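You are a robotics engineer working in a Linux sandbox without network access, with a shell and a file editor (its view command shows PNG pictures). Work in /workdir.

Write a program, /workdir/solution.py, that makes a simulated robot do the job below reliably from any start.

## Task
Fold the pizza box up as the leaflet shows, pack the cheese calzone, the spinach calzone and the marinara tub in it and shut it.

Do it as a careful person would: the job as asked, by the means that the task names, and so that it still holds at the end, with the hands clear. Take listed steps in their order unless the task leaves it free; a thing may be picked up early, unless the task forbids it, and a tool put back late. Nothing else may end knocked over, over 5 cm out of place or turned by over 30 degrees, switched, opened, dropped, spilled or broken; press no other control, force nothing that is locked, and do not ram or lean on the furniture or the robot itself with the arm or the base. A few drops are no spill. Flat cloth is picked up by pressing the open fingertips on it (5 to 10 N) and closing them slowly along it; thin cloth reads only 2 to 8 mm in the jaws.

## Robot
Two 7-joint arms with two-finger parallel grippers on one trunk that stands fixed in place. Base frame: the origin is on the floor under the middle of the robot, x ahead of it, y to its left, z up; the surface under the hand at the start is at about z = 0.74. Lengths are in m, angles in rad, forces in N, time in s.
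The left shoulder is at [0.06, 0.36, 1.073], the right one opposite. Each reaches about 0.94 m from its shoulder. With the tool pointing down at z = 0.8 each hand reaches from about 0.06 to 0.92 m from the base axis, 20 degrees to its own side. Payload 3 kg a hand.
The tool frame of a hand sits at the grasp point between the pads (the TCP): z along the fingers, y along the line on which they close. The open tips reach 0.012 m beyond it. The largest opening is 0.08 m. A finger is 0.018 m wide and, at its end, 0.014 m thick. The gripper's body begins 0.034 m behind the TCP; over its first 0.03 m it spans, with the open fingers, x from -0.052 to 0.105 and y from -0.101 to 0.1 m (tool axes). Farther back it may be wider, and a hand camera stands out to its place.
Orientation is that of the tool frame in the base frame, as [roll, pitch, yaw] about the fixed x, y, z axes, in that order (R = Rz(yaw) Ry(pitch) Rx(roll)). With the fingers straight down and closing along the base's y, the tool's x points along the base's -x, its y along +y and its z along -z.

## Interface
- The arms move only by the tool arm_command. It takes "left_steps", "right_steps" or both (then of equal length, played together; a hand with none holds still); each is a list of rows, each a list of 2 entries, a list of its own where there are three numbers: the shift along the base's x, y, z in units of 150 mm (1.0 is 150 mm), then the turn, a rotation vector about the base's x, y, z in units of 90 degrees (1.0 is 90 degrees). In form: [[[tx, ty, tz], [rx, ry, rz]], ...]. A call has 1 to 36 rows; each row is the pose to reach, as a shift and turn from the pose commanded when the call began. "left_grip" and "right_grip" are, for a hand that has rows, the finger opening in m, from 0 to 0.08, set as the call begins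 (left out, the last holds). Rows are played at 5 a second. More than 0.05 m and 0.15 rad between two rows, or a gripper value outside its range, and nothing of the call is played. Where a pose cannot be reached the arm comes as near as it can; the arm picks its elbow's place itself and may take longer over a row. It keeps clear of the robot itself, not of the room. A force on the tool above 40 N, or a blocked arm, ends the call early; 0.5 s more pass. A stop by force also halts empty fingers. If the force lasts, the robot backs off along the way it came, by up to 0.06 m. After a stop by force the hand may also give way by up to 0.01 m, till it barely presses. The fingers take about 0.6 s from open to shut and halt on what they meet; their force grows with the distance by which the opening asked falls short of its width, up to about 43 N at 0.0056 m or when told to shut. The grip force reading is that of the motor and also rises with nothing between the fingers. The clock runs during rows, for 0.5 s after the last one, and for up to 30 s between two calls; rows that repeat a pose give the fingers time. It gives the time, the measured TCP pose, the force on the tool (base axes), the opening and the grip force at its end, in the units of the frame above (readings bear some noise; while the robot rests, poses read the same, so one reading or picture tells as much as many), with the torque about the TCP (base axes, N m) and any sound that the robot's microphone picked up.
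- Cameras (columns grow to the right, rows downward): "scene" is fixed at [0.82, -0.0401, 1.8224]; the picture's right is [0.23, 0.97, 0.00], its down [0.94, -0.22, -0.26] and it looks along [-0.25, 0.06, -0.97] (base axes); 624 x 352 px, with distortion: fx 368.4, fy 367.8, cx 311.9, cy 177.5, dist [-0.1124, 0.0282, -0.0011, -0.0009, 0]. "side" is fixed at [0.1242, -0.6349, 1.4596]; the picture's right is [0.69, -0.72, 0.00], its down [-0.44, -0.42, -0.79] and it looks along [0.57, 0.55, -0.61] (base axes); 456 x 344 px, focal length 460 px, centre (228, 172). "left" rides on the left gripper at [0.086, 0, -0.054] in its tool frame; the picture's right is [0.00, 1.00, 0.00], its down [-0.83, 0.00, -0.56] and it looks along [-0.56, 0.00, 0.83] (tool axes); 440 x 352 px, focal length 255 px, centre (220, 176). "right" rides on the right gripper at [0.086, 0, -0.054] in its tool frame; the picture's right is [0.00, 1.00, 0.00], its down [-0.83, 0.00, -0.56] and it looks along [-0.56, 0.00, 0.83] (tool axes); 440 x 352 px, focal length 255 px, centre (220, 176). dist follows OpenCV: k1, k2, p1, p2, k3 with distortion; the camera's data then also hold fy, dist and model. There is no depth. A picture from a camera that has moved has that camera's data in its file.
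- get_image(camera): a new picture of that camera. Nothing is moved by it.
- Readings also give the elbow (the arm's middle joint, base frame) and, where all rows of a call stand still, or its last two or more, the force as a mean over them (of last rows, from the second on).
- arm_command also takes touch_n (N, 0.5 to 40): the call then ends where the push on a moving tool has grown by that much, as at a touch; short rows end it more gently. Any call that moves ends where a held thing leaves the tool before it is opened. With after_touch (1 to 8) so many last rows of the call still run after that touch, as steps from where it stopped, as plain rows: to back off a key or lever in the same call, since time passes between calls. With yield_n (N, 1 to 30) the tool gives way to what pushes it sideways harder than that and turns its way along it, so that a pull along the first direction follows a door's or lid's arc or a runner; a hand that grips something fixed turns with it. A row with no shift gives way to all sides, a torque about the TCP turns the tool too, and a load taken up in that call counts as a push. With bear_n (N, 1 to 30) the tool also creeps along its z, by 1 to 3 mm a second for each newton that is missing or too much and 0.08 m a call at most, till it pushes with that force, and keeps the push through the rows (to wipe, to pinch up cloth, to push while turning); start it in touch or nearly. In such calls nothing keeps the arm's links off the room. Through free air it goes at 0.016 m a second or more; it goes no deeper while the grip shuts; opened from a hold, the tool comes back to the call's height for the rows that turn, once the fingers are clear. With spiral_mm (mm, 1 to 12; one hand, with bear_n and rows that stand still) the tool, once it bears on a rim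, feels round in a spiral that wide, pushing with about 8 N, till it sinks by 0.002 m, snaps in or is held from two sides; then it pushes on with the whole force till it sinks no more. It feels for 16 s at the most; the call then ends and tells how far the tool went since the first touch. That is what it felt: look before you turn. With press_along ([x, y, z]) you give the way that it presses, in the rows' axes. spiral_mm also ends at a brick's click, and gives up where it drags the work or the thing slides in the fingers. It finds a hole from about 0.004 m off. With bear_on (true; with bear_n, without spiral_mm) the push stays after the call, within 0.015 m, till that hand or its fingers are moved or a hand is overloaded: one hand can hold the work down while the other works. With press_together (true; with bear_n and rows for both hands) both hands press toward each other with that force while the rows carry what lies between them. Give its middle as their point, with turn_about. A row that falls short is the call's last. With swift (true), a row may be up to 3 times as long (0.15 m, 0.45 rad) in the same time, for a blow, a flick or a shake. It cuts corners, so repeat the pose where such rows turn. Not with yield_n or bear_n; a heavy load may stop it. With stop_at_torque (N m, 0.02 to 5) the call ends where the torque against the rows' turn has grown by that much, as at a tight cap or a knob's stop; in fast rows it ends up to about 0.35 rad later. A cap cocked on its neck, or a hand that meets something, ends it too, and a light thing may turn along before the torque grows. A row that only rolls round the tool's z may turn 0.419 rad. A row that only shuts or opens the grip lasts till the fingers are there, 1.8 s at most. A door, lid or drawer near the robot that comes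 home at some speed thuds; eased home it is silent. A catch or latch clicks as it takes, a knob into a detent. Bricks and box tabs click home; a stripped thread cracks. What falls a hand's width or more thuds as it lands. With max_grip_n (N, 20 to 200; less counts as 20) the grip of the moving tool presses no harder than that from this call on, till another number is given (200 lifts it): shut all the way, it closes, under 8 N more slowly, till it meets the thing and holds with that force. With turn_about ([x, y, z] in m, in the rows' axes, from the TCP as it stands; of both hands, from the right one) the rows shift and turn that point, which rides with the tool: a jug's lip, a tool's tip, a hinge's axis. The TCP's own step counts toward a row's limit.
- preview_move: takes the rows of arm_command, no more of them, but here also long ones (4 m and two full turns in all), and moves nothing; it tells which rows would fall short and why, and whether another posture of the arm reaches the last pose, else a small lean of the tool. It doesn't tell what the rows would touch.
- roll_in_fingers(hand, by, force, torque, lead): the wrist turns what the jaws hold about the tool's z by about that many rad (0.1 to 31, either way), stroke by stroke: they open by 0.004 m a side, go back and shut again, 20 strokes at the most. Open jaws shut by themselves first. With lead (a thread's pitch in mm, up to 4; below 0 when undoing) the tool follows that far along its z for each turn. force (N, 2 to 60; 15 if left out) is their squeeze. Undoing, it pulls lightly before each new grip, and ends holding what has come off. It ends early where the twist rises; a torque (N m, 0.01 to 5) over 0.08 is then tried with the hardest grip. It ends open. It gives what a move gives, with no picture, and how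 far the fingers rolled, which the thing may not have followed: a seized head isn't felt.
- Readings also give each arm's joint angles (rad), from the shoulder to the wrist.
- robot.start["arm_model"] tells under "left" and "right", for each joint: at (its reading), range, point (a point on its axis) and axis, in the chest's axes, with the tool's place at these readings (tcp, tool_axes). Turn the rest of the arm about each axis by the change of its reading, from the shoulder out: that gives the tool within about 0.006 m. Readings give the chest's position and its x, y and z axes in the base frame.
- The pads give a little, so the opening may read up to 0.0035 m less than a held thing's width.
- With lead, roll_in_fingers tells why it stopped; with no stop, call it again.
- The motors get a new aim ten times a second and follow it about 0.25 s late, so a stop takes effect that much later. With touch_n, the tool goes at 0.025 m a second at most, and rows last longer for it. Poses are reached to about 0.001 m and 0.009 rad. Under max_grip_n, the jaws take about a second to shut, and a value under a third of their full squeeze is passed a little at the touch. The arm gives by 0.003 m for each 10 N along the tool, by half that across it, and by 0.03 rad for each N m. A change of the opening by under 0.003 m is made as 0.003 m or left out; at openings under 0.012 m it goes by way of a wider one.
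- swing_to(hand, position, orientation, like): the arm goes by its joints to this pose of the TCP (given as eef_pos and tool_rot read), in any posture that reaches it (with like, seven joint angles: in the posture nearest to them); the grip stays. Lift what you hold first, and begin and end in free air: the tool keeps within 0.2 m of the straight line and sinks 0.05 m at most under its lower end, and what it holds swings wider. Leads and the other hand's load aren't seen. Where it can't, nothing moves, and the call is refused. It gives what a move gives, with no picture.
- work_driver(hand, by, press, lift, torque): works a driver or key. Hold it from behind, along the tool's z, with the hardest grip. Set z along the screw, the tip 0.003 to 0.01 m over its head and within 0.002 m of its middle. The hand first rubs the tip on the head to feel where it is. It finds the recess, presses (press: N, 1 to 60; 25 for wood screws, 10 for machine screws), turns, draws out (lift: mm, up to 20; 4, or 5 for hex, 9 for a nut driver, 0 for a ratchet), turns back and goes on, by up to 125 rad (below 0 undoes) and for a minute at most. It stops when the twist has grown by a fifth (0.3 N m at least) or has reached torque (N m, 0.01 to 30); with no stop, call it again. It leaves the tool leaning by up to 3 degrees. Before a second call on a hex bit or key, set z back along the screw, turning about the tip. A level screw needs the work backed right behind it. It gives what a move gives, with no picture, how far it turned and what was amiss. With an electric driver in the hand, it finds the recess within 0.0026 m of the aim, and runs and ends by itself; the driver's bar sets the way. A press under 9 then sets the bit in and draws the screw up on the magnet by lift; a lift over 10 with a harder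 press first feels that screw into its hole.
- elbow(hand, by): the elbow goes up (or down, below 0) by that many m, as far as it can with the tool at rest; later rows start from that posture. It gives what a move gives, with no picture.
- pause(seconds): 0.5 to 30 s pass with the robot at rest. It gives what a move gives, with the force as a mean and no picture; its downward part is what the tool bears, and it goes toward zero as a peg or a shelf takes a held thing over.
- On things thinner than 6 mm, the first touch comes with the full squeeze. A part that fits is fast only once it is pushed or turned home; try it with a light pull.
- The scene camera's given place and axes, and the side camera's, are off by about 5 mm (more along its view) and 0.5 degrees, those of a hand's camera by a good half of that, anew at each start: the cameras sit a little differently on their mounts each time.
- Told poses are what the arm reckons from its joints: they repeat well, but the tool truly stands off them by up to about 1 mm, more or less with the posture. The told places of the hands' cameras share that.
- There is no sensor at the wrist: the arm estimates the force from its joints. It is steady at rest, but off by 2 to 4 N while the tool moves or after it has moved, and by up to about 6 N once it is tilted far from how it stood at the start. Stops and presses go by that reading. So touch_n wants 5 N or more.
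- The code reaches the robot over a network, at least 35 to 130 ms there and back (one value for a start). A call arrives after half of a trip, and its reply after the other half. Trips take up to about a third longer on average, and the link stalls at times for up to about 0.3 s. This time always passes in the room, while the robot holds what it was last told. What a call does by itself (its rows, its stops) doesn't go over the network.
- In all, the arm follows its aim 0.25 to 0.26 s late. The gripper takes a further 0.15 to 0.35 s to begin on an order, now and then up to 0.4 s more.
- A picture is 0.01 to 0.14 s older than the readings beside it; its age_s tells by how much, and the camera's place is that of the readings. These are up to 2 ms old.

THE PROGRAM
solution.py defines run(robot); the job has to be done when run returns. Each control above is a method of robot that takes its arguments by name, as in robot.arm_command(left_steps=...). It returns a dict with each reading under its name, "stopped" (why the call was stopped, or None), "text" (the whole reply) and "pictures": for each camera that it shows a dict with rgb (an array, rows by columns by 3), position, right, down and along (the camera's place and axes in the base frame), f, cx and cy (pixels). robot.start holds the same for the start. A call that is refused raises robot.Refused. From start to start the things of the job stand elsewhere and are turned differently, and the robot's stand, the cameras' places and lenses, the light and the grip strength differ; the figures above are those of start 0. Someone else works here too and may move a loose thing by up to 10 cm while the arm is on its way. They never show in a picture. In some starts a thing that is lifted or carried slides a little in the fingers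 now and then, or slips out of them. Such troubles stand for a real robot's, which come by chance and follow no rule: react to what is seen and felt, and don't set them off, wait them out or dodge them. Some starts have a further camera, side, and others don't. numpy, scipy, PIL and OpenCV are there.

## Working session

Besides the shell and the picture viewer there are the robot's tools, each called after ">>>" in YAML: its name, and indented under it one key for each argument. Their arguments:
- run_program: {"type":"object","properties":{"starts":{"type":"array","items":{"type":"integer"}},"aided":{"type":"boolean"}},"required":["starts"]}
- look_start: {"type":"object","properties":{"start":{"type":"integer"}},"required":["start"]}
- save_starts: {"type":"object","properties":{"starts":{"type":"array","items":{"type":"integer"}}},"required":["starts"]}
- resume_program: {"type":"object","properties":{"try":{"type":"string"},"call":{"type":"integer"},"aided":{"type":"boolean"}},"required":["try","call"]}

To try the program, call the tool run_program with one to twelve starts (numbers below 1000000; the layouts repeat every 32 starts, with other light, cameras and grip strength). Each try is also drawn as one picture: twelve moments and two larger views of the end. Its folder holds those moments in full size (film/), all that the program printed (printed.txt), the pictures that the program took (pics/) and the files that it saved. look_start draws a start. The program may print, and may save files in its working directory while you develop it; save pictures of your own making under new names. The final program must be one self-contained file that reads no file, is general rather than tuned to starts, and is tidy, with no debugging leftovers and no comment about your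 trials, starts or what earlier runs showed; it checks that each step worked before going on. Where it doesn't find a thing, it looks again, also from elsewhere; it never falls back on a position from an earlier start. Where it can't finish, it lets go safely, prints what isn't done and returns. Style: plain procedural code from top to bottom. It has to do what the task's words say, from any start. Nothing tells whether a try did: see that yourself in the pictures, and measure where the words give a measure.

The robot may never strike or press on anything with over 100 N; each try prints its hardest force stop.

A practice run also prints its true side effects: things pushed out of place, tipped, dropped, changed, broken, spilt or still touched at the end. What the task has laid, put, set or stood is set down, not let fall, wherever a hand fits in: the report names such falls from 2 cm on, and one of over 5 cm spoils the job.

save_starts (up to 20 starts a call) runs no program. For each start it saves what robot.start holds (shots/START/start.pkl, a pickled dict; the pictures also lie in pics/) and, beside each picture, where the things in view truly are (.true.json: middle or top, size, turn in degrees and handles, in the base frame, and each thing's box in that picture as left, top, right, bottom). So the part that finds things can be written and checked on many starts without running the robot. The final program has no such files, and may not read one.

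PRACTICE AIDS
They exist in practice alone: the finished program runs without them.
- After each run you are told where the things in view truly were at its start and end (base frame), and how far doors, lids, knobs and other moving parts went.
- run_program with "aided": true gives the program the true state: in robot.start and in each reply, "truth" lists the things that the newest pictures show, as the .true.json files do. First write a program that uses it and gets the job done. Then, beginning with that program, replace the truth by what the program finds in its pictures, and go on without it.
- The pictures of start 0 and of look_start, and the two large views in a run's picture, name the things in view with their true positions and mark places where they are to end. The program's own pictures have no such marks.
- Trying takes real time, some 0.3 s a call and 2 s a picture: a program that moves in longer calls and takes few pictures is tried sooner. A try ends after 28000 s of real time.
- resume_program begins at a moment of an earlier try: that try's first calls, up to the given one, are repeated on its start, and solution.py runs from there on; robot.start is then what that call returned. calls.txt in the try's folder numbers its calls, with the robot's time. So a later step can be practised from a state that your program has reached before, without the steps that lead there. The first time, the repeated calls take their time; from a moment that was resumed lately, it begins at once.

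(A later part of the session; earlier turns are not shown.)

```bash
cd /workdir && cat src/b_vision.py src/d_look.py
```

```text
# ---------------------------------------------------------------- pictures

def snap(hand):
    """A picture from a hand's camera, with a mask of the pixels that the fingers leave free."""
    wait(0.5)
    return prepared(hand, state['robot'].get_image(camera=hand)['pictures'][hand], measured(hand), opening(hand))


def prepared(hand, shot, tool, width):
    picture = dict(hand=hand, rgb=shot['rgb'].astype(np.float32), place=np.array(shot['position']),
                   axes=np.column_stack([shot['right'], shot['down'], shot['along']]),
                   focal=shot['f'], centre=vec(shot['cx'], shot['cy']) - 0.5)
    pale = picture['rgb'].min(axis=2) - 0.6 * np.ptp(picture['rgb'], axis=2)
    picture['pale'] = cv2.GaussianBlur(pale.clip(0), (0, 0), 0.6)
    free = np.zeros(picture['pale'].shape, np.uint8)
    free[3:-3, 3:-3] = 1
    for side in (-1, 1):
        finger = [(x, side * (width / 2 + y), z) for x in (-12, 12)
                  for y, z in ((-4, 14), (18, 14), (-4, -34), (32, -34))]
        pixels = project(picture, tool[0] + np.array(finger) / 1000 @ tool[1].T, np.zeros(6))
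        cv2.fillConvexPoly(free, cv2.convexHull(pixels.astype(np.int32)), 0)
    picture['free'] = free.astype(np.float32)
    return picture


def project(picture, points, mount=None):
    """Pixels of points; mount is the camera's offset from its told place (mm, then degrees)."""
    mount = state['mount'][picture['hand']] if mount is None else mount
    seen = (points - picture['place']) @ picture['axes'] - mount[:3] / 1000
    seen = seen @ Rotation.from_rotvec(np.radians(mount[3:])).as_matrix()
    return picture['centre'] + picture['focal'] * seen[..., :2] / np.maximum(seen[..., 2:], 0.02)


def sample(image, pixels):
    """The image's values at pixels given as rows by columns by 2; zero outside it."""
    return cv2.remap(image, pixels.astype(np.float32), None, cv2.INTER_LINEAR)


def view_pose(target, distance, heading, slant):
    """Hand pose whose camera sees the target clear of the fingers, looking toward heading at a slant from above."""
    c, s = cos_sin(slant)
    axes = yawed(heading) @ turn((0, 1, 0), CAMERA_TILT - slant - 8) @ DOWN
    return target - distance * yawed(heading) @ vec(s, 0, -c) - axes @ CAMERA_AT, axes


def view(hand, target, distance, heading, slant):
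    """A picture of the target from the wanted direction, or from the nearest one that the arm can reach."""
    poses = (view_pose(target, distance, heading + swerve, slant + steeper)
             for swerve in (0, 20, -20, 40, -40, 70, -70) for steeper in (0, -10, 10))
    pose = next((pose for pose in poses if can_follow(hand, [pose])), None)
    if pose is None:
        raise Setback('there is no place to look from')
    park(OTHER[hand])
    travel(hand, pose)
    if opening(hand) < 75:
        grip(hand, 80)
    return snap(hand)


# ---------------------------------------------------------------- seeing the box

def blank_panels():
    """The panels of the flat blank: name, parent, a point of the hinge, the way away from it, convex outlines."""
    def band(half, y0, y1):
        return [(-half, y0), (half, y0), (half, y1), (-half, y1)]

    tabs = [[(s * 33, 207), (s * 67, 207), (s * 67, 210), (s * 33, 210)] for s in (-1, 1)]
    panels = [('floor', None, (0, 0), (0, 1), [band(91.5, -96.6, 96.6)]),
              ('front wall', 'floor', (0, 96.6), (0, 1), [band(91.5, 96.6, 149.6)]),
              ('wall top', 'front wall', (0, 149.6), (0, 1), [band(88, 149.6, 156.4)]),
              ('inner wall', 'wall top', (0, 156.4), (0, 1), [band(86.3, 156.4, 207)] + tabs),
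              ('back wall', 'floor', (0, -96.6), (0, -1), [band(91.5, -96.6, -149.5)]),
              ('lid', 'back wall', (0, -149.5), (0, -1), [band(87, -149.5, -332.6)]),
              ('lid flap', 'lid', (0, -332.6), (0, -1), [[(-81, -332.6), (81, -332.6), (70, -377.3), (-70, -377.3)]])]
    wing = [(87, -156.5), (104, -163.5), (116, -176), (125, -191), (131, -208), (131, -308), (87, -325)]
    ear = [(94, 93.2), (142, 93.2), (142, 134), (132, 153), (94, 153)]
    for s, name in NAME_OF.items():
        wall = [(s * x, y) for x, y in ((91.5, -93.2), (143.5, -93.2), (143.5, 93.2), (91.5, 93.2))]
        panels.append((name + ' side', 'floor', (s * 91.5, 0), (s, 0), [wall]))
        panels.append((name + ' lid wing', 'lid', (s * 87, 0), (s, 0), [[(s * x, y) for x, y in wing]]))
        for end in (-1, 1):
            panels.append((ear_name(s, end), name + ' side', (0, end * 93.2), (0, end),
                           [[(s * x, end * y) for x, y in ear]]))
    return panels


def ear_name(side, end):
    return NAME_OF[side] + (' front ear' if end > 0 else ' back ear')


PANELS = blank_panels()


def box_slabs(guess):
    """The corners (base frame) of every piece of card; guess gives x, y (mm), yaw and the folds' angles."""
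    frames = {None: (vec(guess['x'], guess['y'], TABLE_Z * 1000 + 1.5), yawed(guess['yaw']))}
    slabs = []
    for name, parent, hinge, (dx, dy), outlines in PANELS:
        place, axes = frames[parent]
        pivot, folded = vec(*hinge, 0), axes @ turn((dy, -dx, 0), guess.get(name, 0))
        frames[name] = place + (axes - folded) @ pivot, folded
        for outline in outlines:
            corners = np.array([(x, y, z) for z in (-1.5, 1.5) for x, y in outline])
            slabs.append((frames[name][0] + corners @ folded.T) / 1000)
    return slabs


def silhouette(picture, slabs, spacing=0.005):
    """Points on the outline of the box's white faces, as weights of the slabs' corners, and the outward directions."""
    corners = np.vstack(slabs)
    pixels = project(picture, corners)
    weights, normals, hulls, first = [], [], [], 0
    for slab in slabs:
        half = len(slab) // 2
        face = first + np.arange(half) + half * (np.dot(slab[half] - slab[0], picture['place'] - slab[0]) > 0)
        ring = face[cv2.convexHull(pixels[face].astype(np.float32), returnPoints=False)[:, 0]]
        along = pixels[np.roll(ring, -1)] - pixels[ring]
        outward = np.column_stack([along[:, 1], -along[:, 0]]) / (np.linalg.norm(along, axis=1)[:, None] + 1e-9)
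        hulls.append((outward, np.sum(outward * pixels[ring], axis=1)))
        for a, b, normal in zip(ring, np.roll(ring, -1), outward):
            count = int(np.linalg.norm(corners[a] - corners[b]) / spacing)
            for part in (np.arange(count) + 0.5) / max(count, 1):
                weights.append(np.zeros(len(corners)))
                weights[-1][[a, b]] = 1 - part, part
                normals.append(normal)
        first += len(slab)
    weights, normals = np.array(weights), np.array(normals)
    points = project(picture, weights @ corners)
    open_air = np.ones(len(points), bool)
    for (outward, offsets), reach in itertools.product(hulls, (1, 4)):
        open_air &= ((points + reach * normals) @ outward.T - offsets).max(axis=1) > 0
    return weights[open_air], normals[open_air]


def outline_score(picture, guess, shifts, reach):
    """For each shift (m) of the guessed box: how well its outline parts pale card from a darker ground."""
    slabs = box_slabs(guess)
    weights, normals = silhouette(picture, slabs, 0.005 if len(shifts) == 1 else 0.012)
    pixels = project(picture, weights @ np.vstack(slabs) + shifts[:, None])
    pale = cv2.GaussianBlur(picture['pale'], (0, 0), reach / 2.5)
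    inside, outside = sample(pale, pixels - reach * normals), sample(pale, pixels + reach * normals)
    seen = sample(picture['free'], pixels - reach * normals) * sample(picture['free'], pixels + reach * normals)
    return np.sum(seen * (np.clip((inside - outside) / (0.3 * inside + 1), 0, 1) - 0.35), axis=1)


def edge_offsets(picture, pixels, normals, reach):
    """How far outward of each pixel the card's edge lies, whether there is one, and whether the pixel is in view."""
    offsets = np.arange(-reach - 1, reach + 1.25, 0.25)
    lines = pixels[:, None] + offsets[:, None] * normals[:, None]
    profile = sample(picture['pale'], lines)
    drop = profile[:, :-8] - profile[:, 8:]
    offsets, rows = offsets[4:-4], np.arange(len(pixels))
    peak = np.argmax(drop * (1 - 0.4 * np.abs(offsets) / reach), axis=1)
    near = np.clip(drop - 0.6 * drop[rows, peak][:, None], 0, None) * (np.abs(offsets - offsets[peak][:, None]) < 1.6)
    seen = sample(picture['free'], lines).min(axis=1) > 0.99
    return near @ offsets / (near.sum(axis=1) + 1e-9), seen & (drop[rows, peak] > 6 + 0.08 * profile[rows, peak]), seen


def fit_outline(pictures, guess, spreads, reaches=(8, 5, 3, 2, 2)):
    """Adjust the values named in spreads, each about that uncertain, till the outline lies on the card's edges.

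    Returns the new guess and the share of the visible outline that fits. Values named (hand, 0..5) are the
    offsets of that hand's camera."""
    names, spread = list(spreads), np.array(list(spreads.values()))
    prior = np.array([guess[name] for name in names], float)
    values = prior.copy()

    def pixels_for(values, outlines):
        trial = {**guess, **dict(zip(names, values))}
        corners = np.vstack(box_slabs(trial))
        mounts = {hand: vec(*[trial.get((hand, k), state['mount'][hand][k]) for k in range(6)]) for hand in HANDS}
        return [project(picture, weights @ corners, mounts[picture['hand']])
                for picture, (weights, _) in zip(pictures, outlines)]

    for reach in reaches:
        slabs = box_slabs({**guess, **dict(zip(names, values))})
        outlines = [silhouette(picture, slabs) for picture in pictures]
        pixels, normals = pixels_for(values, outlines), [outward for _, outward in outlines]
        edges = [edge_offsets(*each, reach) for each in zip(pictures, pixels, normals)]
        miss, found, seen = (np.concatenate(part) for part in zip(*edges))
        slopes = np.column_stack([
            np.sum((np.vstack(pixels_for(values + nudge, outlines)) - np.vstack(pixels)) * np.vstack(normals), axis=1)
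            for nudge in 0.1 * np.eye(len(names))]) / 0.1
        change = np.zeros(len(names))
        for _ in range(5):
            trust = found / (1 + ((miss - slopes @ change) / (0.25 * reach)) ** 2) ** 2
            change = np.linalg.solve(slopes.T * trust @ slopes + np.diag(spread ** -2.0),
                                     slopes.T * trust @ miss + (prior - values) / spread ** 2)
        values = values + change
    fitting = found & (np.abs(miss - slopes @ change) < 1.2)
    return {**guess, **dict(zip(names, values))}, fitting.sum() / max(seen.sum(), 100)


def likely_places(pictures, guess, span, spin):
    """The best few guesses for the box within span (mm) and spin (degrees) of this one."""
    steps = np.linspace(-span, span, 2 * int(np.ceil(span / 10)) + 1)
    shifts = np.array([(x, y, 0) for x in steps for y in steps])
    found = []
    for yaw in guess['yaw'] + np.arange(-spin, spin + 1, 3):
        score = sum(outline_score(picture, {**guess, 'yaw': yaw}, shifts / 1000, 6) for picture in pictures)
        x, y, _ = shifts[np.argmax(score)]
        found.append((score.max(), {**guess, 'x': guess['x'] + x, 'y': guess['y'] + y, 'yaw': wrap(yaw)}))
    return [place for _, place in sorted(found, key=lambda each: -each[0])[:1 if span < 50 else 4]]


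def likely_folds(pictures, guess, wanted):
    """The guess with the wanted folds at the angles that suit the pictures best, from flat to fully made."""
    for name, most in wanted.items():
        trials = [guess] + [{**guess, name: angle} for angle in range(0, min(most + 8, 92), 3)]
        scores = [sum(outline_score(picture, trial, np.zeros((1, 3)), 2)[0] for picture in pictures) for trial in trials]
        scores[0] += 6
        guess = trials[np.argmax(scores)]
    return guess


def fit_box(pictures, measure, span, spin):
    """The box's place and folds that suit the pictures best, and the share of its outline that fits."""
    x, y, yaw = state['box']
    guess = {'x': x * 1000, 'y': y * 1000, 'yaw': yaw, **state['folds']}
    spreads = {'x': 20, 'y': 20, 'yaw': 5, **{name: 2 for name, angle in state['folds'].items() if angle}}
    fits = [fit_outline(pictures, place, spreads) for place in likely_places(pictures, guess, span, spin)]
    guess, share = max(fits, key=lambda fit: fit[1])
    if not measure:
        return guess, share
    guess = likely_folds(pictures, {**guess, **state['folds']}, measure)
    return fit_outline(pictures, guess, {**spreads, **dict.fromkeys(measure, 6)}, (4, 3, 2, 2))


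# ---------------------------------------------------------------- looking around

FOOD_VIEWS = [('left', (0.60, 0.22), 0.48, 0, 2), ('left', (0.76, 0.14), 0.45, 0, 18),
              ('right', (0.72, -0.15), 0.48, 0, 14), ('left', (0.62, 0.05), 0.42, -60, 12),
              ('left', (0.72, 0.32), 0.40, 0, 14), ('right', (0.60, -0.10), 0.42, 50, 12)]


def table_view(hand, spot, distance, heading, slant):
    return view(hand, vec(*spot, TABLE_Z), distance, heading, slant)


def accept_box(guess, measure=()):
    state['box'] = guess['x'] / 1000, guess['y'] / 1000, wrap(guess['yaw'])
    state['folds'].update({name: guess[name] for name in measure})


def locate_box(hand, folds=None):
    """Find the box again and read the angles of some folds; each is given with the angle that it should have."""
    measure = dict(folds or {})
    if state['folds']['back wall'] > 15:        # the raised back wall sags under the lid, so it is read every time
        measure.setdefault('back wall', round(state['folds']['back wall']))
    sideways = 70 * SIDE_OF[hand]
    if 'back wall' in measure:
        target = (0, -110, 60) if state['folds']['lid'] < 30 else (0, -20, 80)
        distance, views = 0.42, ((sideways / 3, 8), (sideways * 1.2, 30))
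    else:
        target, distance, views = (0, 0, 20), 0.34, ((0, 22), (sideways, 18))
    for farther in (0, 0.1):
        pictures = [view(hand, box_point(target), distance + farther, heading, slant) for heading, slant in views]
        guess, share = fit_box(pictures, measure, 120 + 1000 * farther, 45)
        if share > 0.55:
            accept_box(guess, measure)
            return pictures
    raise Setback('the box is not to be seen')


def calibrate_cameras():
    """Find how each hand's camera sits on its mount, from three views of the flat blank."""
    x, y, yaw = state['box']
    guess = {'x': x * 1000, 'y': y * 1000, 'yaw': yaw}
    for hand in HANDS:
        side = SIDE_OF[hand]
        pictures = [view(hand, vec(min(x, 0.64), max(y, -0.2) - side * beside, TABLE_Z), distance, side * heading, slant)
                    for beside, distance, heading, slant in ((0.03, 0.42, 0, 8), (0.0, 0.30, 80, 20), (0.08, 0.30, -50, 12))]
        guess, share = fit_box(pictures, (), 120, 30)
        offsets = {(hand, k): state['mount'][hand][k] for k in range(6)}
        spreads = {'x': 20, 'y': 20, 'yaw': 5, **{(hand, k): 4 if k < 3 else 0.4 for k in range(6)}}
        guess, share = fit_outline(pictures, {**guess, **offsets}, spreads)
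        if share < 0.7:
            raise Setback('the views of the blank do not agree')
        state['mount'][hand] = vec(*[guess[name] for name in offsets])
        accept_box(guess)


def gather_food(pictures):
    """List the food in these pictures, each thing from the picture taken most nearly above it."""
    food = []
    for item in sorted((item for picture in pictures for item in find_food(picture)), key=lambda item: item['range']):
        alike = sum(other['kind'] == item['kind'] for other in food)
        if alike < FOOD[item['kind']]['count'] and all(np.linalg.norm(item['at'] - other['at']) > 0.035 for other in food):
            food.append(item)
    state['food'] = food
    return len(food) == sum(kind['count'] for kind in FOOD.values())


def find_all_food(pictures=()):
    """Look from one place after another till all the food has been seen."""
    pictures = list(pictures)
    for place in FOOD_VIEWS:
        if gather_food(pictures):
            return
        pictures.append(table_view(*place))
    if not gather_food(pictures):
        raise Setback('not all of the food is to be seen')


def survey():
    """Find the blank, the table's borders, the leaflet and the food."""
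    pictures = [table_view(*place) for place in FOOD_VIEWS[:3]]
    state['box'] = 0.65, -0.15, 0
    guess, share = fit_box(pictures, (), 240, 180)
    if share < 0.4:
        guess, share = fit_box([table_view('right', (0.6, y), 0.5, 0, 4) for y in (-0.35, -0.1)], (), 300, 180)
    if share < 0.4:
        raise Setback('the blank is not to be seen')
    accept_box(guess)
    calibrate_cameras()
    edge, end = table_borders(pictures[0])
    if edge is None:
        edge, end = table_borders(table_view('left', (0.52, 0.25), 0.5, 0, 0))
    if edge is None:
        raise Setback("the table's edge is not to be seen")
    state['edge'], state['end'] = edge, end
    state['leaflet'] = leaflet_heights(pictures[1:])
    find_all_food(pictures)
```

```bash
cd /workdir && cat src/e_food.py src/g_run.py src/dev.py
```

```text
# ---------------------------------------------------------------- handling the food

SLOTS = [('calzone', -36, -26, 90), ('calzone', 36, -26, -90), ('tub', 0, 50, None)]    # kind, X, Y, yaw in the box


def middle_line(item):
    return item['at'] + np.outer((-1, 0, 1), cos_sin(item['yaw'])) * FOOD[item['kind']]['half_length']


def others(item):
    return [other for other in state['food'] if other is not item]


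def gap_between(item, other):
    apart = np.linalg.norm(middle_line(item)[:, None] - middle_line(other), axis=2).min()
    return apart - FOOD[item['kind']]['radius'] - FOOD[other['kind']]['radius']


def heights_around(item):
    """A plan of how high everything but this piece of food stands."""
    heights = np.zeros(PLAN.shape[:2], np.float32)
    for other in others(item):
        ends = cells_of(middle_line(other)).tolist()
        cv2.line(heights, ends[0], ends[2], 0.032, round(2 * FOOD[other['kind']]['radius'] / CELL))
    return np.maximum.reduce([heights, box_heights(state['box']), state['leaflet']])


def hand_points(width):
    """Points (m, tool frame) on the parts of the open hand that could touch something."""
    fingers = [(x, side * (width / 2 + y), z) for side in (-1, 1) for x in (-9, 9)
               for y, z in ((0, 12), (14, 12), (18, -10), (26, -34))]
    body = [(x, y, z) for x in (-30, 0, 30) for y in range(-100, 101, 10) for z in (-34, -90)]
    fittings = [(x, y, -38) for x in (-52, 55, 80, 105) for y in (-20, 0, 20)]
    return np.array(fingers + body + fittings) / 1000


def within_reach(hand, pose):
    shoulder = np.array(state['robot'].start['chest position']) + state['robot'].start['arm_model'][hand]['point'][0]
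    return np.linalg.norm(backed(pose, 207)[0] - shoulder) < 0.795


def grasps_of(item, upright):
    """The clear ways to take a piece of food, as (hand, pose, opening), the plainest first."""
    kind, heights = FOOD[item['kind']], heights_around(item)
    tight, roomy = grown(heights, 0.004), grown(heights, 0.014)
    ground = vec(*item['at'], TABLE_Z + value_at(box_heights(state['box']), item['at']).clip(0, 0.003))
    twists = range(-90, 90, 15) if item['kind'] == 'tub' else [0] if upright else (0, -15, 15, -30, 30)
    tilts = [(0, 0)] if upright else itertools.product((0, 10, -10, 20, 30, 38), (0, -6, 6))
    found = []
    for (pitch, roll), twist, flip, width in itertools.product(tilts, twists, (0, 180), (78, kind['width'] + 12)):
        axes = yawed(item['yaw'] + twist + flip) @ DOWN @ turn((0, 1, 0), pitch) @ turn((1, 0, 0), roll)
        points = hand_points(width) @ axes.T
        place = ground + (0, 0, max(kind['grasp_z'], 0.003 - points[:, 2].min()))
        points += place
        if (points[:, 2] - TABLE_Z - value_at(tight, points)).min() < 0.002 or (twist and item['kind'] != 'tub' and width < 78):
            continue
        cramped = (points[:, 2] - TABLE_Z - value_at(roomy, points)).min() < 0.002
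        cost = abs(pitch) / 15 + abs(roll) / 3 + 2 * cramped + (width < 78) + 0.1 * axes[0, 0]
        cost += abs(twist) / (8 if item['kind'] == 'calzone' else 900)
        found += [(cost + 3 * (hand == 'right'), hand, (place, axes), width) for hand in HANDS
                  if within_reach(hand, (place, axes))]
    return [each[1:] for each in sorted(found, key=lambda each: each[0])]


def carry_path(grasp, goal, spin, height):
    """From a grasp up by height (mm), over to the goal while turning by spin, and down to it."""
    across = [(grasp[0] + part * (goal - grasp[0]), yawed(part * spin) @ grasp[1])
              for part in sweep(0, 1, min(0.34, 45 / (abs(spin) + 1)))]
    return [grasp] + [raised(pose, height) for pose in [grasp] + across] + [across[-1]]


def spare_room():
    """A plan of how far each cell is from the table's borders and from where the box and the hands will work."""
    x, y = PLAN[..., 0], PLAN[..., 1]
    taken = sum(box_heights(box) for box in box_path(state['box'] if is_tray() else edge_place()))
    free = on_table(0.012) & (y > 0.13) & ((y > 0.18) | (x > state['edge'] + 0.09)) & (grown(taken, 0.014) == 0)
    inside, outside = (cv2.distanceTransform(mask.astype(np.uint8), cv2.DIST_L2, 5) for mask in (free, ~free))
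    return (inside - outside) * CELL


def astray(item, room):
    """By how much (m) a piece of food lies in the way, or too far off for the upright left hand."""
    in_the_way = FOOD[item['kind']]['radius'] - value_at(room, middle_line(item)).min()
    return max(in_the_way, np.linalg.norm(item['at'] - (0.06, 0.36)) - 0.77)


def plan_aside(item):
    """How to take a piece of food to a free spot near the left hand: (hand, opening, path, its new place)."""
    room, spots = spare_room(), []
    for x, y, spin in itertools.product(np.arange(0.5, 0.83, 0.015), np.arange(0.0, 0.4, 0.015), range(-90, 91, 30)):
        goal = dict(item, at=vec(x, y), yaw=item['yaw'] + spin)
        gap, off = min(gap_between(goal, other) for other in others(item)), astray(goal, room)
        if gap > 0.025 and off < max(0, astray(item, room) - 0.03):
            cost = 400 * max(off + 0.008, 0) + 100 * max(0.045 - gap, 0) + abs(spin) / 200 - 4 * min(y, 0.28)
            spots.append((cost + np.linalg.norm(goal['at'] - item['at']), spin, goal))
    spots.sort(key=lambda spot: spot[0])
    for hand, grasp, width in grasps_of(item, upright=False)[:60]:
        if not can_follow(hand, [raised(grasp, 75), grasp]):
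            continue
        paths = ((carry_path(grasp, vec(*goal['at'], grasp[0][2]), spin, 66 if is_tray() else 38), goal)
                 for _, spin, goal in spots)
        for path, goal in itertools.islice((each for each in paths if within_reach(hand, each[0][-1])), 15):
            if can_follow(hand, path):
                return hand, width, path, goal
    raise Setback(f"no way was found to move the {item['kind']}")


def plan_packing(item, slot):
    """How to take a piece of food to its slot in the box, as plan_aside gives it; None where there is no way."""
    kind, x, y, yaw = slot
    place = box_point((x, y, max(FOOD[kind]['grasp_z'] * 1000 + 3.5, 22)))
    for hand, grasp, width in grasps_of(item, upright=True):
        if yaw is None:
            spin = wrap(2 * (state['box'][2] - np.degrees(np.arctan2(grasp[1][1, 1], grasp[1][0, 1])))) / 2
            spins = spin, spin - np.copysign(180, spin)
        else:
            spin = wrap(state['box'][2] + yaw - item['yaw'])
            spins = spin, spin - np.copysign(360, spin)
        for spin in spins:
            path = carry_path(grasp, place, spin, 66)
            if abs(spin) < 200 and can_follow(hand, path):
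                return hand, width, path, dict(item, at=place[:2], yaw=item['yaw'] + spin)
    return None


def holds_food(hand):
    return state['reply'][hand + '_finger_force'] > 1.0 and opening(hand) > 30


def squeeze(hand, kind):
    """Close on food in small steps, just hard enough to lift it."""
    width = FOOD[kind]['width'] - 1.6
    grip(hand, width + 11, rows=1, max_grip_n=20)
    for _ in range(8):
        grip(hand, width + 5, rows=1)
        grip(hand, width, rows=1)
        wait(0.5)
        force = state['reply'][hand + '_finger_force']
        if force >= FOOD[kind]['force']:
            return
        width -= 0.7 if force > 0.5 else 1.4
    raise Setback(f'the {kind} is not in the fingers')


def hover_over(item, plan):
    """Go above a piece of food and look, till it is seen to lie where the plan takes it. Returns that plan."""
    for looks in range(5):
        planned = plan(item)
        if planned is None:
            raise Setback(f"the {item['kind']} cannot be reached")
        hand, width, path, _ = planned
        hover = raised(path[0], 75)
        if looks and np.linalg.norm(hover[0] - aim(hand)[0]) < 0.015 and np.linalg.norm(
                rotation_between(hover[1], aim(hand)[1])) < 0.3:
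            return planned
        park(OTHER[hand])
        travel(hand, (vec(min(hover[0][0], 0.72), hover[0][1], TABLE_Z + 0.22), hover[1]))
        move(hand, raised(hover, 50), hover, width=78)
        seen = [each for each in find_food(snap(hand)) if each['kind'] == item['kind']
                and np.linalg.norm(each['at'] - item['at']) < 0.04]
        if not seen:
            raise Setback(f"the {item['kind']} is no longer where it was")
        item.update(seen[0])
    raise Setback(f"the {item['kind']} does not stay in its place")


def carry(item, plan):
    """Pick up a piece of food, take it where the plan says and set it down."""
    kind = item['kind']
    hand, width, path, goal = hover_over(item, plan)
    move(hand, raised(path[0], 75), raised(path[0], 30), width=width)
    if move(hand, path[0], touch_n=7) and aim(hand)[0][2] > path[0][0][2] + 0.003:
        raise Setback(f'the fingers met something at the {kind}')
    move(hand, path[0])
    squeeze(hand, kind)
    state['load'] = hand
    move(hand, raised(path[0], 8), path[1], step=0.02)
    move(hand, *path[2:-1], step=0.03)
    if not holds_food(hand):
        raise Setback(f'the {kind} has slipped out')
    snap(hand)
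    if move(hand, path[-1], touch_n=7) and aim(hand)[0][2] > path[-1][0][2] + 0.008:
        raise Setback(f'the {kind} met something on its way down')
    grip(hand, opening(hand) + 6, max_grip_n=200)
    state['load'] = None
    item.update(goal)
    move(hand, raised(path[-1], 90))


def clear_work_place():
    """Move aside all food that lies in the way or too far off, and see that it has got there."""
    for _ in range(8):
        room = spare_room()
        waiting = [item for item in state['food'] if astray(item, room) > 0.004]
        if not waiting:
            return
        carry(max(waiting, key=lambda item: item['at'][1]), plan_aside)
        if len(waiting) == 1:
            find_all_food()
    raise Setback('food still lies in the way')


def place_in_box(item):
    """Where a piece of food lies in the box's frame (mm), and its yaw there."""
    x, y, yaw = state['box']
    return (vec(*item['at'], 0) - (x, y, 0)) @ yawed(yaw) * 1000, wrap(item['yaw'] - yaw)


def fills(item, slot):
    kind, x, y, yaw = slot
    at, turned = place_in_box(item)
    return item['kind'] == kind and np.abs(at[:2] - (x, y)).max() < 14 and (
        yaw is None or abs(wrap(2 * (turned - yaw))) < 40)


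def pack(slot):
    """Lay a piece of food in its slot and see that it lies there."""
    for _ in range(4):
        if any(fills(item, slot) for item in state['food']):
            return
        loose = [item for item in state['food']
                 if item['kind'] == slot[0] and not any(fills(item, other) for other in SLOTS)]
        item = min(loose, key=lambda item: np.linalg.norm(place_in_box(item)[0]))
        if plan_packing(item, slot) is None:
            carry(item, plan_aside)
        else:
            carry(item, lambda item: plan_packing(item, slot))
        find_all_food(locate_box('left'))
    raise Setback(f'the {slot[0]} is not in its place in the box')


# ---------------------------------------------------------------- the job

def withdraw():
    """Set down what is carried, let go of the box and take both hands out of the way."""
    hand, state['load'] = state['load'], None
    if hand and holds_food(hand):
        move(hand, raised(aim(hand), (TABLE_Z + 0.02 - aim(hand)[0][2]) * 1000), touch_n=7)
    for hand in HANDS:
        grip(hand, min(80, opening(hand) + (20 if opening(hand) > 1 else 0)), max_grip_n=200)
    for hand in HANDS:
        if aim(hand)[0][2] < TABLE_Z + 0.22:
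            move(hand, backed(aim(hand), 80), may_stop=True)
    for hand in HANDS * 2:
        try:
            park(hand)
        except (Setback, state['robot'].Refused) as trouble:
            print(f'The {hand} hand is not yet out of the way: {trouble}')


def attempt(action, look_again=None, tries=TRIES):
    """Do an action; after a setback let go, look again and repeat it. Returns whether it got done."""
    for count in range(tries):
        try:
            if count and look_again:
                look_again()
            action()
            return True
        except (Setback, state['robot'].Refused) as trouble:
            print(f'Setback: {trouble}')
            withdraw()
    return False


def fold(action, hand, results, also=None):
    """Make a fold and see that it stays. results gives the angles at which the creases should then rest,
    also those of other creases that move along."""
    def look():
        locate_box(hand, results)

    def unfinished():
        return [name for name, angle in results.items() if state['folds'][name] < angle - 15]

    def fold_and_look():
        if unfinished():
            action()
            state['folds'].update(results)
        state['folds'].update(also or {})
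        look()
        if unfinished():
            raise Setback(f'the {unfinished()[0]} has not stayed folded')

    return attempt(fold_and_look, look)


def job():
    """The steps of the job in their order, each as what it does and a function that tells whether it got done."""
    def look_at_table():
        find_all_food(locate_box('left'))

    def ears(hand):
        return lambda: fold(lambda: fold_ears(hand), hand, {ear_name(SIDE_OF[hand], end): 54 for end in (-1, 1)})

    def packing(slot):
        return lambda: attempt(lambda: pack(slot), look_at_table, 6)

    def both(part, angle):
        return {f'{name} {part}': angle for name in NAME_OF.values()}

    tray = {'wall top': 89, 'inner wall': 90, **both('front ear', 90), **both('back ear', 55)}
    return [
        ('find the blank and the food', lambda: attempt(survey)),
        ('move the food out of the way', lambda: attempt(clear_work_place, look_at_table, 8)),
        ('fold up the right side', lambda: fold(fold_right_side, 'left', {'right side': 57})),
        ('fold up the left side', lambda: fold(fold_left_side, 'right', {'left side': 57})),
        ('fold in the left ears', ears('right')),
        ('fold in the right ears', ears('left')),
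        ('fold up the front wall', lambda: fold(raise_front_wall, 'left', {'front wall': 55}, {
            'wall top': 6, 'inner wall': 2, **both('front ear', 66), **both('side', 55)})),
        ('roll the front wall over', lambda: fold(roll_front_wall, 'left', {'front wall': 90, **both('side', 89)}, tray)),
        ('raise the back wall and fold the flap', lambda: fold(
            raise_lid, 'left', {'back wall': 35, 'lid flap': 60}, both('back ear', 84))),
        ('fold in the wings', lambda: fold(fold_wings, 'left', both('lid wing', 55))),
        ('find the food again', lambda: attempt(look_at_table)),
        ('pack the first calzone', packing(SLOTS[0])),
        ('pack the second calzone', packing(SLOTS[1])),
        ('pack the marinara tub', packing(SLOTS[2])),
        ('tuck the wings into the box', lambda: fold(tuck_wings, 'left', {'back wall': 90, 'lid': 58}, {
            **both('lid wing', 87), **both('back ear', 90)})),
        ('tuck the flap in and shut the lid', lambda: fold(tuck_flap, 'left', {'lid': 91, 'lid flap': 88})),
    ]


def run(robot):
    state.update(robot=robot, reply=robot.start, clicks=0, load=None, mount={hand: np.zeros(6) for hand in HANDS},
                 folds={panel[0]: 0 for panel in PANELS[1:]})
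    state['aim'] = {hand: measured(hand) for hand in HANDS}
    steps = job()
    for index, (_, step) in enumerate(steps):
        if not step():
            print('Not done: ' + '; '.join(what for what, _ in steps[index:]) + '.')
            return
    withdraw()
    print('The box is folded, packed and shut.')


# ================= DEV OVERLAY =================
import pickle, os, time, traceback, inspect
np.set_printoptions(precision=1, suppress=True, linewidth=200)
DEV = dict(n=0, T={}, looks=0)
def log(*a): print(*a, file=open('log.txt', 'a'))
def fmt(v): return '(' + ' '.join('%.1f' % x for x in v) + ')'
class Spy:
    def __init__(s, r): s.r = r; s.start = r.start; s.Refused = r.Refused
    def __getattr__(s, name):
        def call(**kw):
            where = [f.function + ':' + str(f.lineno) for f in inspect.stack(0)[1:9] if f.function not in ('play', 'move', 'grip', 'wait', '<lambda>', '<listcomp>', 'call')][:2]
            try: r = getattr(s.r, name)(**kw)
            except s.r.Refused as e:
                DEV['n'] += 1; log(f"[{DEV['n']}] REFUSED {name} {where} {e}"); raise
            DEV['n'] += 1
            if name == 'get_image':
                DEV['now'] = {t['name']: t for t in r.get('truth', [])}; DEV['T'].update(DEV['now'])
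            else:
                DEV['last'] = r
            extra = [l for l in r['text'].split('\n') if l and not l.startswith(('t:', 'left_', 'right_', 'chest', 'stops so far', 'left joints', 'right joints'))]
            if name in ('arm_command', 'swing_to'):
                x, y, yaw = state.get('box', (0, 0, 0)); Q = yawed(yaw); out = []
                for h in HANDS:
                    if h + '_steps' in kw or kw.get('hand') == h or np.linalg.norm(r[h + '_contact_force']) > 6:
                        out.append(f"{h[0].upper()}{fmt((np.array(r[h + '_eef_pos']) - (x, y, TABLE_Z)) @ Q * 1000)} F{fmt(np.array(r[h + '_contact_force']) @ Q)} op{r[h + '_opening'] * 1000:.1f}/{r[h + '_finger_force']}")
                log(f"[{DEV['n']}]", '<'.join(where), 'SW' if name == 'swing_to' else '', *out, *[e[:130] for e in extra if name != 'swing_to' or r['stopped']])
            if name == 'arm_command' and any(w.split(':')[0] in PROBE for w in where[:1]): probe()
            return r
        return call
def probe():
    r = state['robot'].get_image(camera=PROBECAM); f = {k[10:]: t['now'] for k, t in DEV['now'].items() if 'now' in t}; t = tbox(); b = state['box']
    old = DEV.setdefault('probed', {}); log('   ->', {k: v for k, v in f.items() if abs(v - old.get(k, 0)) > 0.9}, fmt((*((np.subtract(t[:2], b[:2])) @ yawed(b[2])[:2, :2] * 1000), wrap(t[2] - b[2]))))
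    old.update({k: v for k, v in f.items() if abs(v - old.get(k, 0)) > 0.9})
def tbox():
    b = DEV['T'].get('pizza box'); return b and (*(np.array(b['centre'][:2]) + 0.0018 * yawed(b['yaw'])[:2, 1]), wrap(b['yaw'] + 180))
def tfolds(): return {k[10:]: t['now'] for k, t in DEV['T'].items() if 'now' in t and k.startswith('pizza box ')}
_snap, _accept, _gather, _fit_box, _print = snap, accept_box, gather_food, fit_box, print
def snap(hand):
    p = _snap(hand); DEV['looks'] += 1; p['id'] = DEV['looks']
    os.makedirs('looks', exist_ok=True)
    q = {k: v for k, v in p.items() if k not in ('rgb', 'pale', 'free')}
    q.update(rgb=p['rgb'].astype(np.uint8), tool=measured(hand), width=opening(hand), T=dict(DEV['T']), now=list(DEV.get('now', [])), step=DEV.get('step'), call=DEV['n'],
             by=[f.function for f in inspect.stack(0)[1:6]], state={k: pickle.loads(pickle.dumps(state.get(k))) for k in ('box', 'folds', 'mount', 'edge', 'end', 'food')})
    pickle.dump(q, open(f"looks/{p['id']:03d}.pkl", 'wb')); return p
def fit_box(pictures, measure, span, spin):
    pickle.dump(dict(ids=[p['id'] for p in pictures], measure=dict(measure), span=span, spin=spin), open(f"looks/{pictures[-1]['id']:03d}.fit", 'wb'))
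    g, sh = _fit_box(pictures, measure, span, spin); t, f = tbox(), tfolds()
    log(f"FIT {[p['id'] for p in pictures]} share {sh:.2f} at {fmt((g['x'], g['y'], g['yaw']))}", 'err ' + fmt((g['x'] - t[0] * 1000, g['y'] - t[1] * 1000, wrap(g['yaw'] - t[2]))) if t else '',
        {m: (round(float(g[m])), f.get(m)) for m in measure}, 'TRUE', {k: v for k, v in f.items() if abs(v - state['folds'][k]) > 4 and k not in measure})
    if USE_TRUTH and t and span < 200 and 'edge' in state:
        g.update({m: f.get(m, g[m]) for m in measure}, x=t[0] * 1000, y=t[1] * 1000, yaw=t[2]); sh = 1
    return g, sh
def gather_food(pictures):
    ok = _gather(pictures); out = []
    for it in state['food']:
        c = [t for k, t in DEV['T'].items() if it['kind'] in k]
        out.append(it['kind'][0] + fmt(it['at'] * 1000) + f"{it['yaw']:.0f}" + ('e' + fmt(min(((it['at'] - t['centre'][:2]) * 1000 for t in c), key=np.linalg.norm)) if c else ''))
    if pictures: log('FOOD', [p['id'] for p in pictures], ok, *out)
    return ok
def print(*a, **k):
    if 'file' not in k: log('PRINT', *a)
    _print(*a, **k)
def run(robot):
    spy = Spy(robot)
    state.update(robot=spy, reply=robot.start, clicks=0, load=None, mount={hand: np.zeros(6) for hand in HANDS}, folds={panel[0]: 0 for panel in PANELS[1:]})
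    state['aim'] = {hand: measured(hand) for hand in HANDS}
    first = 0
    if RESUME:
        RESUME[0] = RESUME[0] if isinstance(RESUME[0], str) else min(RESUME[0], key=lambda d: abs(pickle.load(open(f'/workdir/runs/{d}/step{RESUME[1]:02d}.pkl', 'rb'))['t'] - robot.start['t']))
        saved = pickle.load(open(f'/workdir/runs/{RESUME[0]}/step{RESUME[1]:02d}.pkl', 'rb')); first = RESUME[2] if len(RESUME) > 2 else RESUME[1]
        spy.start = saved.pop('start'); DEV['n'] = saved.pop('n'); saved.pop('t', 0); state.update(saved)
    steps = job()
    try:
        if EXP: exec(open('/workdir/' + EXP).read(), globals())
        for index, (what, step) in enumerate(steps):
            if index < first: continue
            if index > LAST: return
            wait(0.5); DEV['step'] = index
            pickle.dump({**{k: v for k, v in state.items() if k not in ('robot', 'reply')}, 'n': DEV['n'], 't': state['reply']['t'], 'start': {k: v for k, v in spy.start.items() if k != 'pictures'}}, open(f'step{index:02d}.pkl', 'wb'))
            log(f"==== STEP {index} call {DEV['n']} t={state['reply']['t']} cpu={time.process_time():.0f}: {what}", f"edge {state['edge']:.4f} end {state['end']:.3f} mount {state['mount']}" if index == 1 else '')
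            if not step():
                print('Not done: ' + what); return
        withdraw(); print('The box is folded, packed and shut.')
    except Exception:
        log(traceback.format_exc()); raise
```

```bash
cd /workdir && cat src/c_table.py; cat old/stageK.py; cat sh.sh build.sh sub.py
```

```text
# ---------------------------------------------------------------- seeing the table and the food

CELL = 0.002
PLAN = np.dstack(np.meshgrid(np.arange(0.3, 1.06, CELL), np.arange(-0.56, 0.62, CELL), indexing='ij'))
FOOD = {'calzone': dict(count=2, half_length=0.029, radius=0.023, grasp_z=0.0165, width=46.0, force=2.5),
        'tub': dict(count=1, half_length=0.0, radius=0.027, grasp_z=0.024, width=53.5, force=2.5)}


def plan_view(picture, height):
    """The picture laid out on a level plane above the table, white-balanced, and the cells that it shows."""
    pixels = project(picture, np.dstack([PLAN, np.full(PLAN.shape[:2], TABLE_Z + height)]))
    colour, seen = sample(picture['rgb'], pixels) + 4, sample(picture['free'], pixels) > 0.99
    tint = colour[seen] / colour[seen].mean(axis=1, keepdims=True)
    greyest = np.ptp(tint, axis=1) <= np.percentile(np.ptp(tint, axis=1), 50)
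    return colour / np.median(tint[greyest], axis=0), seen


def on_table(margin=0.0):
    return (PLAN[..., 0] > state['edge'] + margin) & (PLAN[..., 1] < state['end'] - margin)


def table_borders(picture):
    """The x of the table's near edge and the y of its left end, from a picture taken above its left part."""
    colour, seen = plan_view(picture, 0)
    grey = seen & (np.ptp(colour, axis=2) < 0.2 * colour.mean(axis=2))
    table = grey & (colour.min(axis=2) < 1.5 * np.percentile(colour.min(axis=2)[grey], 40))
    beyond = seen & ~grey

    def border(table, beyond, places):
        depth = 8
        outer, inner = (cv2.blur(mask.astype(np.float32), (1, depth), anchor=(0, anchor))
                        for mask, anchor in ((beyond, depth - 1), (table, 0)))
        crossing = outer * inner
        row = np.argmax(crossing.sum(axis=1))
        columns = crossing[row] > 0.5
        if columns.sum() < 70:
            return None
        return places[row - depth] + (places[1] - places[0]) * (
            np.median(beyond[row - depth:row + depth, columns].sum(axis=0)) - 0.5)

    edge = border(table, beyond, PLAN[:, 0, 0])
    end = border(table.T[::-1], (seen & ~table).T[::-1] & (PLAN[0, ::-1, 1:] > picture['place'][1]), PLAN[0, ::-1, 1])
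    return edge, PLAN[..., 1][table].max() if end is None else end


def find_calzones(picture, height):
    """Golden-brown patches of the right size. The yaw runs along one, with its straight side to the left."""
    colour, seen = plan_view(picture, height)
    red, green, blue = np.moveaxis(colour, 2, 0)
    golden = seen & on_table(0.004) & (red - blue > 0.22 * (red + blue)) & (green - blue > 0.25 * (red - blue))
    golden = cv2.morphologyEx(golden.astype(np.uint8), cv2.MORPH_CLOSE, np.ones((3, 3), np.uint8))
    golden = cv2.morphologyEx(golden, cv2.MORPH_OPEN, np.ones((3, 3), np.uint8))
    count, labels = cv2.connectedComponents(golden)
    rim = cv2.dilate((~seen).astype(np.uint8), np.ones((5, 5), np.uint8)) > 0
    found = []
    for label in range(1, count):
        cells = PLAN[labels == label]
        if not 2000e-6 < len(cells) * CELL ** 2 < 6000e-6 or rim[labels == label].any():
            continue
        middle = cells.mean(axis=0)
        along = np.linalg.svd(cells - middle, full_matrices=False)[2][0]
        axes = np.array([along, (-along[1], along[0])])
        local = (cells - middle) @ axes.T
        low, high = np.percentile(local, (0.5, 99.5), axis=0)
        if 0.08 < high[0] - low[0] < 0.13:
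            way = along * np.sign(np.mean(local[:, 0] ** 2 * local[:, 1]))
            found.append(dict(kind='calzone', at=middle + (low + high) / 2 @ axes,
                              yaw=np.degrees(np.arctan2(way[1], way[0]))))
    return found


def find_tub(picture, height):
    """A white disc of the lid's size, ringed by a darker ground or by the tub's own red wall."""
    colour, seen = plan_view(picture, height)
    pale = cv2.GaussianBlur(colour.min(axis=2), (0, 0), 0.7)
    red = (colour[..., 0] > 1.5 * colour[..., 1:].max(axis=2)) & (colour[..., 1] < 1.35 * colour[..., 2])

    def ring(image, radius):
        shifts = [np.round(vec(*cos_sin(angle)) * radius / CELL).astype(int) for angle in range(0, 360, 15)]
        return np.array([np.roll(image, shift, axis=(0, 1)) for shift in shifts])

    inside, outside = ring(pale, 0.0235), ring(pale, 0.0305)
    score = np.clip((inside - outside) / (0.4 * inside), 0, 1).mean(axis=0)
    score += np.minimum(ring(red & seen, 0.0305).mean(axis=0), 0.3)
    score *= ring(seen, 0.0305).all(axis=0) & on_table(0.01) & (inside.min(axis=0) > 0.7 * inside.max(axis=0))
    best = np.unravel_index(np.argmax(score), score.shape)
    if score[best] < 0.6:
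        return []
    near = (np.linalg.norm(PLAN - PLAN[best], axis=2) < 0.01) * np.clip(score - 0.8 * score[best], 0, None)
    return [dict(kind='tub', at=np.tensordot(near, PLAN, 2) / near.sum(), yaw=0.0)]


def find_food(picture):
    found = find_calzones(picture, 0.012) + find_tub(picture, 0.029)
    for item in found:
        item['range'] = np.linalg.norm(item['at'] - picture['place'][:2])
    return found


def cells_of(points):
    """The plan's columns and rows at these points."""
    return np.round((points[..., 1::-1] - PLAN[0, 0, ::-1]) / CELL).astype(np.int32)


def value_at(plan, points):
    cells = cells_of(points)
    return plan[np.clip(cells[..., 1], 0, plan.shape[0] - 1), np.clip(cells[..., 0], 0, plan.shape[1] - 1)]


def grown(plan, margin):
    size = 2 * round(margin / CELL) + 1
    return cv2.dilate(plan.astype(np.float32), cv2.getStructuringElement(cv2.MORPH_ELLIPSE, (size, size)))


def box_heights(box):
    """A plan of how high the box would stand over the table at this place."""
    heights = np.zeros(PLAN.shape[:2], np.float32)
    slabs = box_slabs({'x': box[0] * 1000, 'y': box[1] * 1000, 'yaw': box[2], **state['folds']})
    for slab in sorted(slabs, key=lambda corners: corners[:, 2].max()):
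        cv2.fillConvexPoly(heights, cv2.convexHull(cells_of(slab)), slab[:, 2].max() - TABLE_Z)
    return heights


def leaflet_heights(pictures):
    """A plan of how high the leaflet stands: a broad white thing beyond the blank, leaning away from its foot."""
    blank = grown(box_heights(state['box']), 0.008) > 0
    white = np.zeros(PLAN.shape[:2], bool)
    for picture in pictures:
        colour, seen = plan_view(picture, 0)
        pale, ground = colour.min(axis=2), seen & on_table(0.01) & ~blank
        patch = (ground & (pale > 1.5 * np.percentile(pale[ground], 35))).astype(np.uint8)
        patch = cv2.morphologyEx(patch, cv2.MORPH_CLOSE, np.ones((3, 3), np.uint8))
        white |= cv2.erode(patch, np.ones((4, 45), np.uint8), borderValue=0) > 0
    white = cv2.dilate(white.astype(np.uint8), np.ones((6, 45), np.uint8)) > 0
    return np.cumsum(np.maximum.accumulate(white, axis=0), axis=0) * CELL * np.tan(np.radians(60))

def run(robot):
    init(robot); rebox((0.555,-0.031),-90); S['only']=('lid','wall'); S['both']=1
    H=('left','right'); SD={'left':-1,'right':1}
    play({h:[PU(SD[h],89,68,140),PU(SD[h],89,30,190)] for h in H})
    Rb=lean(0,-1); Rf=lean(12,1)
    swing('right',W([120,-150,200],Rb)); swing('left',W([-100,110,230],Rf))
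    play({'right':[W([30,-125,130],Rb),W([30,-120,47],Rb)]}); move('right',W([30,-108,47],Rb),step=0.005)
    def tip(Y,z,X=-30): return W(A([X,Y,z])-12*Rf[:,2]+9*Rf[:,0],Rf)
    def top(th,sl): H,s,n=lidf(90,90-th); p=H+sl*s-1.5*n; return tip(p[1]-9,p[2]-1+2)
    def fl(th,f,r=19):
        H,s,n=lidf(90,90-th); c,si=cs(f); d=c*s+si*n; m=c*n-si*s; p=H+183.1*s+r*d-1.5*m; return tip(p[1],p[2])
    h='left'
    play({h:[top(48,150),top(37,150)]}); look(h); play({h:[top(x,150) for x in (30,25,20)]},step=0.008); look(h)
    play({h:[top(32,150),fl(28,40,25),fl(22,55)]}); look(h)
    play({h:[fl(20,f) for f in np.linspace(60,114,8)]}); look(h); look('side')
    play({h:[fl(th,114-(20-th)*0.6) for th in np.linspace(20,9,8)]}); look(h); look('side')
    p,R=S['cmd'][h]; move(h,(p+S['R']@[0,0.012,0.003],R),step=0.004); up(h,45); look(h)
    play({h:[top(20,160),top(10,160)]}); move(h,top(0,160),step=0.004); look(h); move(h,top(-3,160),touch_n=6); look(h); hold(30)
    up(h,80); look(h); move('right',W([30,-125,47],Rb),step=0.005); up('right',120); look(h); hold(30); look('side'); look(h); hold(0.5)
#!/bin/bash
# sh.sh [RUN] [tail]: compact log of the last run
f=$(ls -d runs/*$1*|tail -1)/log.txt; tail -${2:-200} $f | sed -E 's/<[a-z_<>]+:[0-9]+//; s/stopped in row ([0-9]+) \([a-z]+ hand\): /STOP\1 /; s/the force on the tool changed by as much.*/touch/; s/; the command.*//; s/\(the readings.*//; s/  +/ /g; s/\.0\b//g'"; s/'//g; s/ lid wing/W/g; s/ back ear/BE/g; s/left/l/g; s/right/r/g" | cut -c1-${W:-200}
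#!/bin/bash
# ./build.sh            -> final solution.py
# ./build.sh dev 'USE_TRUTH=1;RESUME=("036_start27",5);LAST=9'
cd /workdir; cat src/[a-c]_*.py src/d_look.py src/[e-g]_*.py > main.py
if [ "$1" = dev ]; then (cat main.py; echo "USE_TRUTH=0;EXP=None;PROBE=();PROBECAM='left';RESUME=None;LAST=99;$2"; cat src/dev.py) > solution.py; else cp main.py solution.py; fi
python3 solution.py; wc -l main.py
def sub(f,a,b):
    f='src/'+f+'.py'; s=open(f).read(); assert s.count(a)==1,(f,a,s.count(a)); open(f,'w').write(s.replace(a,b))
def subdef(f,name,new):
    import re
    f='src/'+f+'.py'; s=open(f).read(); m=re.search(r'^def '+name+r'\(.*?(?=^\S|\Z)',s,re.S|re.M) 
    m=re.search(r'^def '+name+r'\(.*?\n(?=\n\n\S|\Z)',s,re.S|re.M); assert m,name
    s=s[:m.start()]+(new.strip('\n')+'\n' if new.strip() else '')+s[m.end()+(0 if new.strip() else 2):]; open(f,'w').write(s)
```

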